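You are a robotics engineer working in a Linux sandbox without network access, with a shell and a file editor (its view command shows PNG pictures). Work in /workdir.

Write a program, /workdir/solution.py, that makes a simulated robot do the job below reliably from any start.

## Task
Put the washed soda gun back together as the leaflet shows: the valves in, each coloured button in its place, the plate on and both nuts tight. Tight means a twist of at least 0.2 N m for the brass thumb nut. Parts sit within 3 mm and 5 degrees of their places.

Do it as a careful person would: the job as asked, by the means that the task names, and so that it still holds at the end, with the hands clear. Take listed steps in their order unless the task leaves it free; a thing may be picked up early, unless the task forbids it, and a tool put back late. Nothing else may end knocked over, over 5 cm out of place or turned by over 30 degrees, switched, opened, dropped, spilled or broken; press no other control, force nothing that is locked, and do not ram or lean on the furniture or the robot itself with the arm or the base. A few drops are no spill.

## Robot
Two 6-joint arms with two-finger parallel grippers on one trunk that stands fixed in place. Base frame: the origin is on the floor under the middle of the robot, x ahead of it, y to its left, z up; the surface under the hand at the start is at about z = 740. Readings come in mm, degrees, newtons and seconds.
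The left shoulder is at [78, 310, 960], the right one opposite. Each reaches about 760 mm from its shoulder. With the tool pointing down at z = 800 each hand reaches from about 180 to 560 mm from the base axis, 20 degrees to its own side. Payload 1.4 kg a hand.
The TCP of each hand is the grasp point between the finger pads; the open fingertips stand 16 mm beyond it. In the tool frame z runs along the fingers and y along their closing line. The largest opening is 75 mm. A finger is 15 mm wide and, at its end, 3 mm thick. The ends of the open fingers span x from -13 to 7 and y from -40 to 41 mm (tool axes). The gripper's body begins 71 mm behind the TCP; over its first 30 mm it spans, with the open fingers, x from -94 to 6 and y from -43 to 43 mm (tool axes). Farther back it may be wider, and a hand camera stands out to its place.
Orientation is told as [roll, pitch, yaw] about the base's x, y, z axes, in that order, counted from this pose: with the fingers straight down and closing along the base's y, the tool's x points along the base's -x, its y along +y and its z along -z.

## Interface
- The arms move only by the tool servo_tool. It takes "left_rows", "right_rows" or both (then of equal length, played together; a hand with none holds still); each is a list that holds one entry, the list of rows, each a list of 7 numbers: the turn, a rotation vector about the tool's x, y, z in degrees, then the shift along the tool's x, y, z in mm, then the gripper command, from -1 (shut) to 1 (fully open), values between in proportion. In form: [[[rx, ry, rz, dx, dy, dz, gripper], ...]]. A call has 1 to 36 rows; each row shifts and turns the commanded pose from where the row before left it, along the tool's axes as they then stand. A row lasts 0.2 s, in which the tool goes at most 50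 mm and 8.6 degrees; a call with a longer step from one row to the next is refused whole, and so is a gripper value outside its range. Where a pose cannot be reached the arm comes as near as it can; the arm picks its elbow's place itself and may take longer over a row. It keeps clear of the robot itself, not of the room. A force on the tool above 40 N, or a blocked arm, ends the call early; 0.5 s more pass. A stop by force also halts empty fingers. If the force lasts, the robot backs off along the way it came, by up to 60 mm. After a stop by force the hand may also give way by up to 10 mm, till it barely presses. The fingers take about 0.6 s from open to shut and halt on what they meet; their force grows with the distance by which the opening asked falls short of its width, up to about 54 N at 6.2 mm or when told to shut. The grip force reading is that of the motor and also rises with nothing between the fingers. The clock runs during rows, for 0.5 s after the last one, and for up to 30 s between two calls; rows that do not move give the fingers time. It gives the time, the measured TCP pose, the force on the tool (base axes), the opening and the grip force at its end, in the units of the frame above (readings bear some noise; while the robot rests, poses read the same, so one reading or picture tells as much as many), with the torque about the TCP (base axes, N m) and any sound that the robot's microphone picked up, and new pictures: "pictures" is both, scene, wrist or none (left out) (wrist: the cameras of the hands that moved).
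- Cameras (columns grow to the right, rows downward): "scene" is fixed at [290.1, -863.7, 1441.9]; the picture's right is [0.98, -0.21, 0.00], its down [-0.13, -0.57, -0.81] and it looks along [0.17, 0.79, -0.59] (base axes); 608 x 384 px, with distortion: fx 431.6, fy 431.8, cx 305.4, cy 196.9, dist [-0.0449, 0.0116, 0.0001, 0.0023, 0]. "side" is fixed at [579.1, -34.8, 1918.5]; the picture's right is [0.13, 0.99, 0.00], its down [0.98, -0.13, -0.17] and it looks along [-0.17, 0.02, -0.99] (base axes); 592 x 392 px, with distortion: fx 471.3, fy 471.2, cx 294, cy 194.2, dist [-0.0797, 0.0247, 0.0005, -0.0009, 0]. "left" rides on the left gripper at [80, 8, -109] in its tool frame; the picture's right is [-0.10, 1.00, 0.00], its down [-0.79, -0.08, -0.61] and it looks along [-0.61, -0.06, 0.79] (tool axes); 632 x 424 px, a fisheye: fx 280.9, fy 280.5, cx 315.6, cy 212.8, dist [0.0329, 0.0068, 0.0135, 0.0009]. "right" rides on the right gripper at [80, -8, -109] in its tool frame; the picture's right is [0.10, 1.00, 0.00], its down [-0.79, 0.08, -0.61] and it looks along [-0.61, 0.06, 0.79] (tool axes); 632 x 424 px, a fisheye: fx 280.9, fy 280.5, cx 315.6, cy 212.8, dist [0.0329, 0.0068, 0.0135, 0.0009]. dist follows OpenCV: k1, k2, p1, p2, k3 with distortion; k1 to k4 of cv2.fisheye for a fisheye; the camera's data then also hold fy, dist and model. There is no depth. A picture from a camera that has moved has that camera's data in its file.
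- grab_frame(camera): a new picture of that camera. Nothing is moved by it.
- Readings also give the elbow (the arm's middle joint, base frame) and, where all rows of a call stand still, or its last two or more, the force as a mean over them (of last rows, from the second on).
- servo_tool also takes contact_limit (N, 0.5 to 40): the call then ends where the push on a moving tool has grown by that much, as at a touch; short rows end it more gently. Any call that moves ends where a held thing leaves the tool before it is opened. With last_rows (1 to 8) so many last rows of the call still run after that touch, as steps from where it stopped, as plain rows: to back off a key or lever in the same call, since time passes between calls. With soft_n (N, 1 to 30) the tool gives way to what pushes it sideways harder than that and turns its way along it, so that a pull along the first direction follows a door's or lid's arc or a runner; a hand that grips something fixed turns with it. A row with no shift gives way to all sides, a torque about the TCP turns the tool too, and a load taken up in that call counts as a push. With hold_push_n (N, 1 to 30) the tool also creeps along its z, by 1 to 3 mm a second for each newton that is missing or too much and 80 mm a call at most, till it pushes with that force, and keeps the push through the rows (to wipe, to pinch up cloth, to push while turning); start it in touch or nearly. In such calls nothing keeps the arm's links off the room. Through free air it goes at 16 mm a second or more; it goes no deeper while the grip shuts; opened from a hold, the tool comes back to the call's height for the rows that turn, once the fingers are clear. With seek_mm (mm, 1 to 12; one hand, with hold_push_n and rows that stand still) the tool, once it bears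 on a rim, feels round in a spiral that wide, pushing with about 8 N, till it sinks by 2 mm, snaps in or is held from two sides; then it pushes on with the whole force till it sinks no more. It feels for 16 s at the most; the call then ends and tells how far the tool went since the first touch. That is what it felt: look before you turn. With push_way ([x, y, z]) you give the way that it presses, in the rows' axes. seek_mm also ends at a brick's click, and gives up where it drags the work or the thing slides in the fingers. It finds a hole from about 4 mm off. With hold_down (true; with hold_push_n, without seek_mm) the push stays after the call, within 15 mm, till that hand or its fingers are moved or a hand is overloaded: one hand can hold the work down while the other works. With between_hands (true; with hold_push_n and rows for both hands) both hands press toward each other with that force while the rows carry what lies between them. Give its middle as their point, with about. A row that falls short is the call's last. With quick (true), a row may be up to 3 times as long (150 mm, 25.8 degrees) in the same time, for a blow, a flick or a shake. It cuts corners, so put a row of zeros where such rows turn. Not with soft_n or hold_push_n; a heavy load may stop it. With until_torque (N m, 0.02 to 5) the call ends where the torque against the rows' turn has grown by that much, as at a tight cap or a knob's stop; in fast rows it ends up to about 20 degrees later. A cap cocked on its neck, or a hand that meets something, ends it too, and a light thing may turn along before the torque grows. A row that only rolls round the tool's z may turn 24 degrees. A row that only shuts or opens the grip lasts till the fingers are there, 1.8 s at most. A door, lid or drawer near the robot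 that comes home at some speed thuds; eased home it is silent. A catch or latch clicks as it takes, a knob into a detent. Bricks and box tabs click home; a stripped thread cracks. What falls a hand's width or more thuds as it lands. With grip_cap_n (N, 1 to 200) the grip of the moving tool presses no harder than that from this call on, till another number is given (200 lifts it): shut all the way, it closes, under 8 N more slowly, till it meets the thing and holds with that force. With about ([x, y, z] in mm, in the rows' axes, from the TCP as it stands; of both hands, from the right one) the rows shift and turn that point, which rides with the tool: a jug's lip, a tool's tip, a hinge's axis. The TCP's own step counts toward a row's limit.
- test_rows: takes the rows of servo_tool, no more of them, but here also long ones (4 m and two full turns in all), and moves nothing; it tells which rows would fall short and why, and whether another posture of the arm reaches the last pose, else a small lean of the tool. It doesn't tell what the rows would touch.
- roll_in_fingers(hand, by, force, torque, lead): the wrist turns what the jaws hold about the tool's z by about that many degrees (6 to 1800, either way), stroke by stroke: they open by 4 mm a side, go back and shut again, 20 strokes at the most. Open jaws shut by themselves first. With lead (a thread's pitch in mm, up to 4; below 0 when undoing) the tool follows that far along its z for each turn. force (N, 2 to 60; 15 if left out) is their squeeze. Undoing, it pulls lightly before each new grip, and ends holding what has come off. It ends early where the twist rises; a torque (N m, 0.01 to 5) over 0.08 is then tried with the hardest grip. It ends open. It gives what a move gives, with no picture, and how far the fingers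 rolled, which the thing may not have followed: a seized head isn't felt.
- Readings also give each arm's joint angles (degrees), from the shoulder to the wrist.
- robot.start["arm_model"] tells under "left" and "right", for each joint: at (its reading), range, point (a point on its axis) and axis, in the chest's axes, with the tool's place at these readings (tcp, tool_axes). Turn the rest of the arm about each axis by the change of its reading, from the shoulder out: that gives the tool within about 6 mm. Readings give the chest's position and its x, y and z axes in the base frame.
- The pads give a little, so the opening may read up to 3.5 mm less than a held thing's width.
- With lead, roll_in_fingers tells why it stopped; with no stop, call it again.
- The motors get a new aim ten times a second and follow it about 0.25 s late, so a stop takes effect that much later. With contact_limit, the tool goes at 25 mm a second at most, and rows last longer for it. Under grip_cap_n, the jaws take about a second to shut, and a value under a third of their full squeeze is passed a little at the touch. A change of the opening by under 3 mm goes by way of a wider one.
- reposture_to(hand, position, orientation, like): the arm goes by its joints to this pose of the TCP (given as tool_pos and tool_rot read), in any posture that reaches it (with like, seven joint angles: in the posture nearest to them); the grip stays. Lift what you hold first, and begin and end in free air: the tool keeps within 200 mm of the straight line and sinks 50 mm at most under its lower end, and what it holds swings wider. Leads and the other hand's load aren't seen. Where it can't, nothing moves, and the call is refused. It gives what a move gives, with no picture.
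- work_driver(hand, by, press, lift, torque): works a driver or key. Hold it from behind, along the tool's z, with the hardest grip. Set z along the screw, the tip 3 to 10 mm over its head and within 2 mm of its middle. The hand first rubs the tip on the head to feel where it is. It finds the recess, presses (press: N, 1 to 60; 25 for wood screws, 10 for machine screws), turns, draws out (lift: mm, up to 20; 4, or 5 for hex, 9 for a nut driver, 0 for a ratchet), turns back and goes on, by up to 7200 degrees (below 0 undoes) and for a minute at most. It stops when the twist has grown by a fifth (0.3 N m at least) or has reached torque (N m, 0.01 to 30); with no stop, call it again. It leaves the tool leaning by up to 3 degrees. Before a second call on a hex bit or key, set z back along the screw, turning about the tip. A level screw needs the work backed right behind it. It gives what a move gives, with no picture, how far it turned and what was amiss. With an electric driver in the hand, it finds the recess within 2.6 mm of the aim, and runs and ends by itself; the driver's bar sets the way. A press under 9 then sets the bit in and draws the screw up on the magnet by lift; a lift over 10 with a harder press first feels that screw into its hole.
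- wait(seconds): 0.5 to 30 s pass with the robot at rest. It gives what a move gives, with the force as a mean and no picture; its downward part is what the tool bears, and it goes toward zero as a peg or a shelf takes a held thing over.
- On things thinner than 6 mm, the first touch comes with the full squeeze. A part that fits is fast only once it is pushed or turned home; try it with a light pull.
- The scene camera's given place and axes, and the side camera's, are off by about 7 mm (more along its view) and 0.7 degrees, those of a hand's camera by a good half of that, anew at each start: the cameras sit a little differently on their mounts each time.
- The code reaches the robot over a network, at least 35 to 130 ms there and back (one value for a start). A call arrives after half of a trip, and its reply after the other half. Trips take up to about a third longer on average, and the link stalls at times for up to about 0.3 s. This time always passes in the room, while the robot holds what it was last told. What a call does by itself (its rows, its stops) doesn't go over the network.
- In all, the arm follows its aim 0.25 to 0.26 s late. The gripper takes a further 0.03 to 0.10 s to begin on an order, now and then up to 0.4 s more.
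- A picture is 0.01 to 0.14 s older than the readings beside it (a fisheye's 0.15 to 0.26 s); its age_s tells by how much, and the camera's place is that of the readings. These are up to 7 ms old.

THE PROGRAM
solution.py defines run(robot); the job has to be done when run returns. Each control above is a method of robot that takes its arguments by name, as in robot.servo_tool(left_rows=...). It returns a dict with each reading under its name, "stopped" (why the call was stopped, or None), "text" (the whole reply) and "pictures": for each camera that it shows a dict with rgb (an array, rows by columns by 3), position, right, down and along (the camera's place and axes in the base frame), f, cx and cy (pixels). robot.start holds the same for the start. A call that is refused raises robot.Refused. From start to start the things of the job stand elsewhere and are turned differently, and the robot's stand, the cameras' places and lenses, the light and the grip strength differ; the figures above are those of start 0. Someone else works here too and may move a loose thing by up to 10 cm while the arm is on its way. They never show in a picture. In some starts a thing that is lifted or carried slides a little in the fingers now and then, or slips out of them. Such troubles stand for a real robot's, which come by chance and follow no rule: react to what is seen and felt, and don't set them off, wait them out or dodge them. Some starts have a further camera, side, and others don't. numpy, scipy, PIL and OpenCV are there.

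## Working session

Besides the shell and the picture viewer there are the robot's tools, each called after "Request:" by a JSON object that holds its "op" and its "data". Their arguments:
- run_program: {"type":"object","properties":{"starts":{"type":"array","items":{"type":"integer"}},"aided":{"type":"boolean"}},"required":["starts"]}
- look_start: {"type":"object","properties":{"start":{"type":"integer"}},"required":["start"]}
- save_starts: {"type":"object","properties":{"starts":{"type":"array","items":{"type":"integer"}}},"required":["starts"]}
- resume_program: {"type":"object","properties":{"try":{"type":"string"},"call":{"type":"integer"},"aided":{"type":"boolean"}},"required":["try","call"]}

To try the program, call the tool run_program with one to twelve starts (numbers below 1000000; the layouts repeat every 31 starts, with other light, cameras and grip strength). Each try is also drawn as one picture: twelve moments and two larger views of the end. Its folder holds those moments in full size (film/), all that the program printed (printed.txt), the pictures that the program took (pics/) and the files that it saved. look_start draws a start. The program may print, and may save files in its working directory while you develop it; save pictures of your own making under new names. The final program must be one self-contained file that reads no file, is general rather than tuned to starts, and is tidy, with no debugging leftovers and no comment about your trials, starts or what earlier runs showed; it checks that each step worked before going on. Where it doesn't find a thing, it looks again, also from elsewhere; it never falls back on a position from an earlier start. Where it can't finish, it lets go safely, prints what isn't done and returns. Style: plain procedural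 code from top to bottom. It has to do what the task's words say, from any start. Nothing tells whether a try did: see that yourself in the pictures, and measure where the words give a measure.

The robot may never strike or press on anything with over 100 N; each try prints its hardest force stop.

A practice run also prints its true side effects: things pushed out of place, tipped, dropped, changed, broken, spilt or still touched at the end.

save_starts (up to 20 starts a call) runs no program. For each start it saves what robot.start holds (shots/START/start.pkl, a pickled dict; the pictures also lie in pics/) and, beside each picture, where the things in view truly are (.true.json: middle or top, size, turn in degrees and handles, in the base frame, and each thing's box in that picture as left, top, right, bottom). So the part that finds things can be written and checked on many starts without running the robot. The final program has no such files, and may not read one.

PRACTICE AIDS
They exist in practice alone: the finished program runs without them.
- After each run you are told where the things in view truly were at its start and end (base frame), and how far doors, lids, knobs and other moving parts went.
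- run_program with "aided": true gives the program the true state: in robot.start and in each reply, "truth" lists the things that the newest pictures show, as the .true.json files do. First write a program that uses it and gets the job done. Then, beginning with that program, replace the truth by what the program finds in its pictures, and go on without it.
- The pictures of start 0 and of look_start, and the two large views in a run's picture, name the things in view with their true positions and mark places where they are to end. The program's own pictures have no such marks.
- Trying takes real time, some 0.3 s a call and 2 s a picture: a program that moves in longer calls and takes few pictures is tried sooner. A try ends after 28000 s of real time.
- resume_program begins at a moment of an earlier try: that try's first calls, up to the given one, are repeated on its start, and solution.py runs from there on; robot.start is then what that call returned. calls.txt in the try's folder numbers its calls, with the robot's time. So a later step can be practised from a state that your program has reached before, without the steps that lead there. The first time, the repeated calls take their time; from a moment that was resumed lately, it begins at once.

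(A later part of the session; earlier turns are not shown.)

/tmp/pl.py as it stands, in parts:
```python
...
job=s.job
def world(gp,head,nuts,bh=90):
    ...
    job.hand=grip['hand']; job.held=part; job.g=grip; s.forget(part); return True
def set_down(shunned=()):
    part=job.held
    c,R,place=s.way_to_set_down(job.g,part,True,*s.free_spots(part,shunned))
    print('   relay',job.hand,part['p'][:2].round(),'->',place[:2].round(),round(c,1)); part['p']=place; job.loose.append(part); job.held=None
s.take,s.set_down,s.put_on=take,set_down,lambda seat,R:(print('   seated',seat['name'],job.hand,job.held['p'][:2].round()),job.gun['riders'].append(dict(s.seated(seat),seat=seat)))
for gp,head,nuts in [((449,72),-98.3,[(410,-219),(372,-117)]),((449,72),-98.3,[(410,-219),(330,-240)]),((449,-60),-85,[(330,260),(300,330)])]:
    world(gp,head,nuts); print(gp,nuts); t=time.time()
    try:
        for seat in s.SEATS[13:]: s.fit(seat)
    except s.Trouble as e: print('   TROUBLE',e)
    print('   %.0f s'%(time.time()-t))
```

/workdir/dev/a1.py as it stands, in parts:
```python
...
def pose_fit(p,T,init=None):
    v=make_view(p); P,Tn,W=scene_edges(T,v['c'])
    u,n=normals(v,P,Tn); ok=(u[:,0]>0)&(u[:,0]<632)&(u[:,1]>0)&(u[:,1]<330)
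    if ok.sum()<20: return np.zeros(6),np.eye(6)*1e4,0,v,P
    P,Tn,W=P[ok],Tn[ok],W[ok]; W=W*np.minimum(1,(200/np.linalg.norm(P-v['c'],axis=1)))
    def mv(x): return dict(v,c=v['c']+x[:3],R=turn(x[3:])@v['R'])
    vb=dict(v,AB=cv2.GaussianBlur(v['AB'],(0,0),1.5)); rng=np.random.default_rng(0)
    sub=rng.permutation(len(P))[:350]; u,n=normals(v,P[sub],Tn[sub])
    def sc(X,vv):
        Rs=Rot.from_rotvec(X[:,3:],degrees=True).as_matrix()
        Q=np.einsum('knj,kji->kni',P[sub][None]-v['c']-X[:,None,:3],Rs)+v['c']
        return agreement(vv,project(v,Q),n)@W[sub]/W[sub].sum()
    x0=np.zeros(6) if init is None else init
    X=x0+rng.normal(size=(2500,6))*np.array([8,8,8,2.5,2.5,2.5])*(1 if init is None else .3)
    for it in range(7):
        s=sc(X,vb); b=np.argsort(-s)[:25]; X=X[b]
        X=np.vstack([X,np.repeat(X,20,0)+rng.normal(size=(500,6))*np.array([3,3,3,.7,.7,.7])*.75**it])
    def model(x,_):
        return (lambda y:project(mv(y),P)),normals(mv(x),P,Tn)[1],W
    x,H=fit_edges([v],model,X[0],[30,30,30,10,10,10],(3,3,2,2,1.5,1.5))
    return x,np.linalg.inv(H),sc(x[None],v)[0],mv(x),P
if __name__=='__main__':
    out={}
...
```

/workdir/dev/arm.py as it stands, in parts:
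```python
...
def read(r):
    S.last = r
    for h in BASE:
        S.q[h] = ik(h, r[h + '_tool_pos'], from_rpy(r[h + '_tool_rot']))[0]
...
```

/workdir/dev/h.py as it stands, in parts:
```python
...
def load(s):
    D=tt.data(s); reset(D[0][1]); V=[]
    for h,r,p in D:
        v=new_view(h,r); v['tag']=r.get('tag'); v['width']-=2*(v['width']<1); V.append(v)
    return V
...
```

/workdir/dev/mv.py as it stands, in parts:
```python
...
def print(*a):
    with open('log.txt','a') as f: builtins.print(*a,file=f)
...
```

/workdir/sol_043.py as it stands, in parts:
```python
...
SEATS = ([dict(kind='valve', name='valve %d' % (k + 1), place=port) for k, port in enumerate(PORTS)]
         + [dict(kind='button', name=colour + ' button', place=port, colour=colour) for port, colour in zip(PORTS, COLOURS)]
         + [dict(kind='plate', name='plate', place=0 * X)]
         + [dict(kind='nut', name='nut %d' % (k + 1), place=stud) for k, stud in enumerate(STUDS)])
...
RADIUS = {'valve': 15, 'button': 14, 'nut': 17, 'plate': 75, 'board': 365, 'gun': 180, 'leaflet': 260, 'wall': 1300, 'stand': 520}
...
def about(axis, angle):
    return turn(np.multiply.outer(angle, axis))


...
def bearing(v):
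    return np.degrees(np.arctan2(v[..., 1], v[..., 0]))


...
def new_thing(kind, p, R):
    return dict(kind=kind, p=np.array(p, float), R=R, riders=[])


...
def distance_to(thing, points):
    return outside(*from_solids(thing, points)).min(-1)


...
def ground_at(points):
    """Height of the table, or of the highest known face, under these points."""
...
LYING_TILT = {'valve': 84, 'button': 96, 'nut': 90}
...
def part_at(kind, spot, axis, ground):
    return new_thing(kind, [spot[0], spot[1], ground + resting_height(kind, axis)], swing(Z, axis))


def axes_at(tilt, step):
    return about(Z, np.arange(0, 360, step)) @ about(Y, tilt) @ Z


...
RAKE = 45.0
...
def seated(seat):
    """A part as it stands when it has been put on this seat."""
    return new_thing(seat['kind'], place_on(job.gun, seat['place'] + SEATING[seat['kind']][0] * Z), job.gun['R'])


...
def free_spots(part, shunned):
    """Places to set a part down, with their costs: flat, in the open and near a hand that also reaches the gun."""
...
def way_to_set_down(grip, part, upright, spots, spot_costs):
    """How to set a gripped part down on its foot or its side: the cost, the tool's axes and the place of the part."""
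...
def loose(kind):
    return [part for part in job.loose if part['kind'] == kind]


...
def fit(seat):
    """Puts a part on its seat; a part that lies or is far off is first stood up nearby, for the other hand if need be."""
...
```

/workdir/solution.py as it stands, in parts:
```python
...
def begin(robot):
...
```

```bash
cd /workdir; python - <<'E'
s=open('/tmp/pl.py').read()
a=s.index('for gp,head,nuts in')
s=s[:a]+'''
rng=np.random.default_rng(0)
cases=[((459,72),-98.3,[(420,-219),(382,-117)])]
for k in range(60):
    side=rng.choice([-1,1])
    gp=(rng.uniform(425,485),side*rng.uniform(20,150)); head=rng.uniform(-180,180)
    nuts=[(rng.uniform(300,470),-side*rng.uniform(150,230)),(rng.uniform(300,470),-side*rng.uniform(270,330))]
    cases.append((gp,head,nuts))
for k,(gp,head,nuts) in enumerate(cases):
    world(gp,head,nuts); print('CASE',k,np.round(gp),round(head),np.round(nuts).tolist())
    if min(s.distance_to(job.gun,n['p']) for n in job.loose)<50: print('   skip'); continue
    try:
        for seat in s.SEATS[13:]: s.fit(seat)
        print('   OK')
    except s.Trouble as e: print('   TROUBLE',e)
'''
open('/tmp/pl2.py','w').write(s)
E
(OMP_NUM_THREADS=1 timeout 200 python -u /tmp/pl2.py sol_042.py > /tmp/o42 2>&1 &  OMP_NUM_THREADS=1 timeout 200 python -u /tmp/pl2.py sol_043.py > /tmp/o43 2>&1; wait)
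python - <<'E'
A,B=(open(f).read().split('CASE')[1:] for f in ('/tmp/o42','/tmp/o43'))
n=min(len(A),len(B)); print(len(A),len(B))
for X in (A,B): print(sum('OK' in x for x in X[:n]),sum('TROUBLE' in x for x in X[:n]),sum('Traceback' in x for x in X))
print('same',sum(a==b for a,b in zip(A,B)),'old ok but differs',[k for k,(a,b) in enumerate(zip(A,B)) if a!=b and 'OK' in a])
shown=0
for a,b in zip(A,B):
    if (a!=b and shown<4) or 'TROUBLE' in b or 'Traceback' in b: print('OLD',a,'NEW',b); shown+=1
E
```

```text
61 61
43 18 0
46 15 0
same 58 old ok but differs []
OLD  0 [459  72] -98 [[420, -219], [382, -117]]
   relay right [ 420. -219.] -> [ 400. -220.] 0.7
   relay right [ 400. -220.] -> [ 400. -220.] 0.7
   relay right [ 400. -220.] -> [ 400. -220.] 0.7
   relay right [ 400. -220.] -> [ 400. -220.] 0.7
   relay right [ 400. -220.] -> [ 400. -220.] 0.7
   relay right [ 400. -220.] -> [ 400. -220.] 0.7
   relay right [ 400. -220.] -> [ 400. -220.] 0.7
   TROUBLE the nut does not come to stand within reach
 NEW  0 [459  72] -98 [[420, -219], [382, -117]]
   relay right [ 420. -219.] -> [ 400. -220.] 0.7
   relay left [ 400. -220.] -> [460. 460.] 2.4
   seated nut 1 left [ 382. -117.]
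   seated nut 2 left [460. 460.]
   OK

OLD  4 [ 464. -100.] -42 [[470.0, 228.0], [417.0, 309.0]]
   TROUBLE a nut is out of reach
 NEW  4 [ 464. -100.] -42 [[470.0, 228.0], [417.0, 309.0]]
   TROUBLE a nut is out of reach

OLD  10 [447. -34.] 46 [[458.0, 185.0], [462.0, 300.0]]
   TROUBLE a nut is out of reach
 NEW  10 [447. -34.] 46 [[458.0, 185.0], [462.0, 300.0]]
   TROUBLE a nut is out of reach

OLD  11 [ 462. -149.] 162 [[378.0, 211.0], [385.0, 302.0]]
   TROUBLE a nut is out of reach
 NEW  11 [ 462. -149.] 162 [[378.0, 211.0], [385.0, 302.0]]
   TROUBLE a nut is out of reach

OLD  12 [472. -74.] 84 [[421.0, 225.0], [320.0, 314.0]]
   relay left [320. 314.] -> [300.  60.] 2.1
   seated nut 1 right [300.  60.]
   TROUBLE a nut is out of reach
 NEW  12 [472. -74.] 84 [[421.0, 225.0], [320.0, 314.0]]
   relay left [320. 314.] -> [300.  60.] 2.1
   seated nut 1 right [300.  60.]
   TROUBLE a nut is out of reach

OLD  18 [432. -57.] 31 [[394.0, 215.0], [395.0, 287.0]]
   TROUBLE a nut is out of reach
 NEW  18 [432. -57.] 31 [[394.0, 215.0], [395.0, 287.0]]
   TROUBLE a nut is out of reach

OLD  19 [ 474. -101.] 165 [[363.0, 194.0], [401.0, 321.0]]
   seated nut 1 right [363. 194.]
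   TROUBLE a nut is out of reach
 NEW  19 [ 474. -101.] 165 [[363.0, 194.0], [401.0, 321.0]]
   seated nut 1 right [363. 194.]
   TROUBLE a nut is out of reach

OLD  21 [447. -30.] 55 [[347.0, 206.0], [460.0, 278.0]]
   seated nut 1 left [347. 206.]
   TROUBLE a nut is out of reach
 NEW  21 [447. -30.] 55 [[347.0, 206.0], [460.0, 278.0]]
   seated nut 1 left [347. 206.]
   TROUBLE a nut is out of reach

OLD  22 [477. -28.] -43 [[373.0, 189.0], [466.0, 317.0]]
   seated nut 1 left [373. 189.]
   TROUBLE a nut is out of reach
 NEW  22 [477. -28.] -43 [[373.0, 189.0], [466.0, 317.0]]
   seated nut 1 left [373. 189.]
   TROUBLE a nut is out of reach

OLD  23 [ 441. -132.] 137 [[387.0, 178.0], [469.0, 289.0]]
   seated nut 1 right [387. 178.]
   TROUBLE a nut is out of reach
 NEW  23 [ 441. -132.] 137 [[387.0, 178.0], [469.0, 289.0]]
   seated nut 1 right [387. 178.]
   TROUBLE a nut is out of reach

OLD  24 [ 436. -134.] 112 [[414.0, 227.0], [457.0, 315.0]]
   TROUBLE a nut is out of reach
 NEW  24 [ 436. -134.] 112 [[414.0, 227.0], [457.0, 315.0]]
   TROUBLE a nut is out of reach

OLD  29 [448. -28.] 81 [[315.0, 182.0], [448.0, 298.0]]
   seated nut 1 right [315. 182.]
   TROUBLE a nut is out of reach
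 NEW  29 [448. -28.] 81 [[315.0, 182.0], [448.0, 298.0]]
   seated nut 1 right [315. 182.]
   TROUBLE a nut is out of reach

OLD  34 [ 429. -129.] -43 [[355.0, 230.0], [433.0, 299.0]]
   seated nut 1 left [355. 230.]
   TROUBLE a nut is out of reach
 NEW  34 [ 429. -129.] -43 [[355.0, 230.0], [433.0, 299.0]]
   seated nut 1 left [355. 230.]
   TROUBLE a nut is out of reach

OLD  37 [476. -38.] 73 [[440.0, 229.0], [443.0, 295.0]]
   TROUBLE a nut is out of reach
 NEW  37 [476. -38.] 73 [[440.0, 229.0], [443.0, 295.0]]
   TROUBLE a nut is out of reach

OLD  48 [467. -38.] -67 [[422.0, 222.0], [358.0, 284.0]]
   seated nut 1 left [358. 284.]
   TROUBLE a nut is out of reach
 NEW  48 [467. -38.] -67 [[422.0, 222.0], [358.0, 284.0]]
   seated nut 1 left [358. 284.]
   TROUBLE a nut is out of reach

OLD  57 [ 439. -121.] -119 [[398.0, 193.0], [414.0, 316.0]]
   TROUBLE a nut is out of reach
 NEW  57 [ 439. -121.] -119 [[398.0, 193.0], [414.0, 316.0]]
   TROUBLE a nut is out of reach
```

```bash
cd /workdir; python - <<'E'
import numpy as np, cv2, glob, json
tiles=[]
for d in sorted(glob.glob('runs/042_start*')):
    pick=None
    fs=sorted(glob.glob(d+'/pics/*.png'),key=lambda f:int(f.split('/')[-1].split('_')[0]))
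    for f in fs:
        n=int(f.split('/')[-1].split('_')[0])
        if n<=100 or not f.endswith(('left.png','right.png')): continue
        p=np.array(json.load(open(f[:-3]+'json'))['position'])
        if not 945<p[2]<1060: continue
        r=cv2.imread(f).astype(float)[150:260,270:370]
        if ((r[...,0]>1.7*r[...,2]+15)&(r[...,0]>1.25*r[...,1])).sum()>400: pick=f; break
    print(pick)
    t=cv2.imread(pick)[40:310,130:500].copy() if pick else np.zeros((270,370,3),np.uint8)
    cv2.putText(t,d[-3:],(5,20),0,.7,(0,255,255),2); tiles.append(t)
cv2.imwrite('v/valves042.png',np.vstack([np.hstack(tiles[i:i+4]) for i in (0,4,8)]))
E
```

```text
runs/042_start178/pics/292_right.png
runs/042_start225/pics/231_right.png
runs/042_start226/pics/303_right.png
runs/042_start227/pics/265_left.png
runs/042_start228/pics/232_right.png
runs/042_start229/pics/240_right.png
runs/042_start230/pics/331_right.png
runs/042_start231/pics/269_right.png
runs/042_start233/pics/203_left.png
runs/042_start235/pics/332_right.png
runs/042_start240/pics/248_right.png
runs/042_start271/pics/240_right.png
```

View /workdir/v/valves042.png

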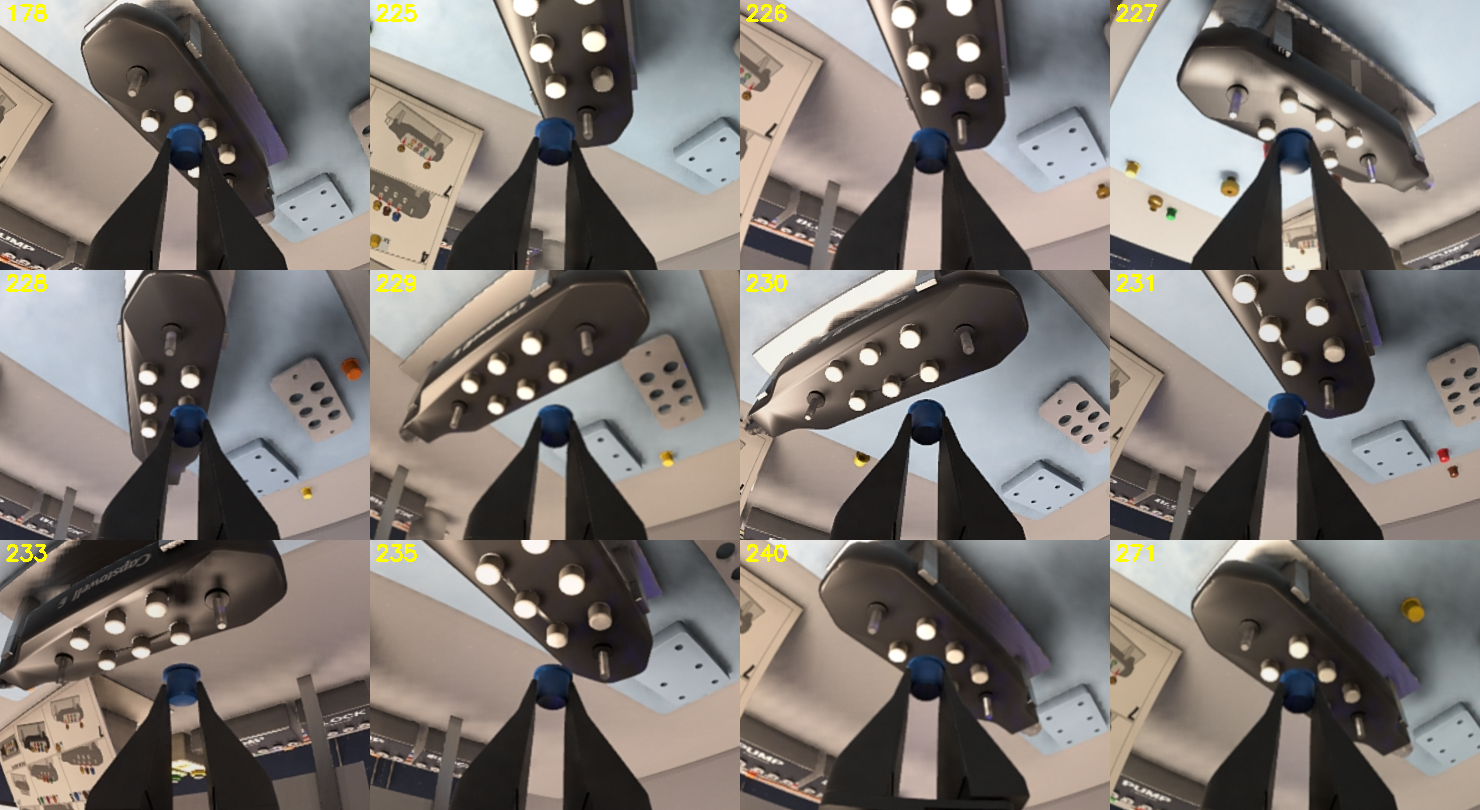

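```bash
cd /workdir; python - <<'E'
s=open('/tmp/pl.py').read()
a=s.index('def set_down')
s=s[:a]+'''
def set_down(shunned=()):
    part,g=job.held,job.g
    spots=s.free_spots(part,shunned)
    (c,R,place),up=min(((s.way_to_set_down(g,part,u,*spots),u) for u in (True,False)),key=lambda w:w[0][0])
    axis=R@g['axis']
    print('   relay',job.hand,part['p'][:2].round(),'->',place[:2].round(),round(c,1),up)
    if part is job.plate: part.update(p=place,R=s.about(s.Z,s.bearing((R@g['R'].T@part['R'])[:,0])))
    else: part.update(s.part_at(part['kind'],place,s.Z if up else lying(part['kind'],s.bearing(axis)),s.ground_at(place)))
    job.loose.append(part); job.held=None
def lying(kind,b): return s.about(s.Z,b)@s.about(s.Y,s.LYING_TILT[kind])@s.Z
s.take,s.set_down,s.put_on=take,set_down,lambda seat,R:print('   seated',seat['name'],job.hand,job.held['p'][:2].round())
s.rake=lambda part:print('   RAKE')
s.parts_for=lambda seat:s.loose(seat['kind'])
rng=np.random.default_rng(1); t0=time.time()
for k in range(400):
    side=rng.choice([-1,1]); gp=(rng.uniform(425,485),side*rng.uniform(20,150)); head=rng.uniform(-180,180)
    n=int(rng.choice([0,2,3,5,6,8,9,11,12,12,13,13,14,14])); seat=s.SEATS[n]; kind=seat['kind']
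    p=np.array([rng.uniform(300,520),-side*rng.uniform(150,400),760.]); lie=rng.random()<0.35; b=rng.uniform(0,360)
    world(gp,head,[]); job.board['p']=np.array([400,rng.uniform(-60,60),750.]); job.gun['riders']=[dict(s.seated(x),seat=x) for x in s.SEATS[:n]]
    r=s.RADIUS[kind]+5; gs=[s.ground_at(p+20*s.Z+r*w) for w in s.axes_at(90,45)]+[s.ground_at(p+20*s.Z)]
    if np.ptp(gs)>1 or max(gs)>751 or s.distance_to(job.gun,p)<45+r: continue
    if kind=='plate': part=job.plate=s.new_thing('plate',[*p[:2],gs[0]+2.5],s.about(s.Z,b))
    else: part=s.part_at(kind,p,lying(kind,b) if lie else s.Z,gs[0])
    job.loose=[part]; print('CASE',k,np.round(gp),round(head),seat['name'],p[:2].round(),lie)
    try: s.fit(seat); print('   OK')
    except s.Trouble as e: print('   TROUBLE',e)
    if time.time()-t0>200: break
'''
open('/tmp/pl3.py','w').write(s)
E
(OMP_NUM_THREADS=1 timeout 260 python -u /tmp/pl3.py sol_042.py > /tmp/o42 2>&1 &  OMP_NUM_THREADS=1 timeout 260 python -u /tmp/pl3.py sol_043.py > /tmp/o43 2>&1; wait)
cat > /tmp/cmp.py <<'E'
A,B=(open(f).read().split('CASE')[1:] for f in ('/tmp/o42','/tmp/o43'))
n=min(len(A),len(B)); print(len(A),len(B))
for X in (A,B): print('ok',sum('OK' in x for x in X[:n]),'trouble',sum('TROUBLE' in x for x in X[:n]),'crash',sum('Traceback' in x for x in X))
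print('same',sum(a==b for a,b in zip(A,B)),'old ok but differs',[k for k,(a,b) in enumerate(zip(A,B)) if a!=b and 'OK' in a])
for a,b in zip(A,B):
    if a!=b or 'Traceback' in b: print('OLD',a.strip().split('\n')[-1],'\nNEW',b)
    elif 'TROUBLE' in b: print('BOTH',' | '.join(b.strip().split('\n')[:2]+b.strip().split('\n')[-1:]))
E
python /tmp/cmp.py
```

```text
209 175
ok 172 trouble 3 crash 0
ok 175 trouble 0 crash 0
same 169 old ok but differs [120, 124, 150]
OLD    TROUBLE the plate does not come to stand within reach 
NEW  59 [469.  37.] -62 plate [ 508. -392.] False
   relay right [ 508. -392.] -> [ 360. -200.] 1.6 True
   relay right [ 360. -200.] -> [ 340. -160.] 9.6 True
   relay left [ 340. -160.] -> [440. 480.] 2.6 True
   seated plate left [440. 480.]
   OK

OLD    TROUBLE the plate does not come to stand within reach 
NEW  81 [436. 127.] 108 plate [ 373. -235.] True
   relay right [ 373. -235.] -> [ 440. -260.] 4.0 True
   relay right [ 440. -260.] -> [ 340. -100.] 5.0 True
   seated plate left [ 340. -100.]
   OK

OLD    OK 
NEW  190 [471.  43.] -167 nut 1 [ 395. -261.] True
   relay right [ 395. -261.] -> [ 480. -340.] 0.8 True
   relay right [ 480. -340.] -> [360. 200.] 0.4 True
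   seated nut 1 left [360. 200.]
   OK

OLD    OK 
NEW  195 [465.  80.] 26 nut 2 [ 486. -319.] True
   relay right [ 486. -319.] -> [ 400. -240.] 4.0 True
   relay right [ 400. -240.] -> [380. 240.] 0.6 True
   seated nut 2 left [380. 240.]
   OK

OLD    TROUBLE the plate does not come to stand within reach 
NEW  226 [483.  85.] -166 plate [ 409. -277.] False
   relay right [ 409. -277.] -> [ 420. -240.] 4.5 True
   relay right [ 420. -240.] -> [ 340. -140.] 8.1 True
   seated plate left [ 340. -140.]
   OK

OLD    OK 
NEW  245 [426. 104.] -85 nut 1 [ 449. -398.] True
   relay right [ 449. -398.] -> [ 400. -280.] 1.5 True
   relay left [ 400. -280.] -> [380. 300.] 2.7 True
   seated nut 1 left [380. 300.]
   OK
```

```bash
cd /workdir; cp sol_043.py solution.py; diff sol_042.py solution.py; python dev/lint.py; python - <<'E'
import pickle, solution as s
class Stop(Exception): pass
class R:
    class Refused(Exception): pass
    start=pickle.load(open('shots/16/start.pkl','rb'))
    def reposture_to(self,**k): return self.start
s.begin(R()); print('begin ok', s.job.takers)
E
grep -nE "open\(|pickle|truth|imwrite|#DEV" solution.py
```

```text
1142a1143
>     reach = reach[[bool(shunned) or hand in job.takers for hand in HANDS]]
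1341c1342
<     job.failed_grips, job.failed_pulls = [], []
---
>     job.failed_grips, job.failed_pulls, job.takers = [], [], HANDS
1959c1960,1961
<     """Puts a part on its seat; a part that lies or is far off is first stood up nearby."""
---
>     """Puts a part on its seat; a part that lies or is far off is first stood up nearby, for the other hand if need be."""
>     job.takers = HANDS
1966c1968,1969
<             relay(part)
---
>             if relay(part) and tilt_of(part) < 15 and not plan_seating(part, seat)[1]:
>                 job.takers = [hand for hand in HANDS if hand != job.hand]
unused top set()
job attrs set() set()
longest 140
begin ok ['left', 'right']
```

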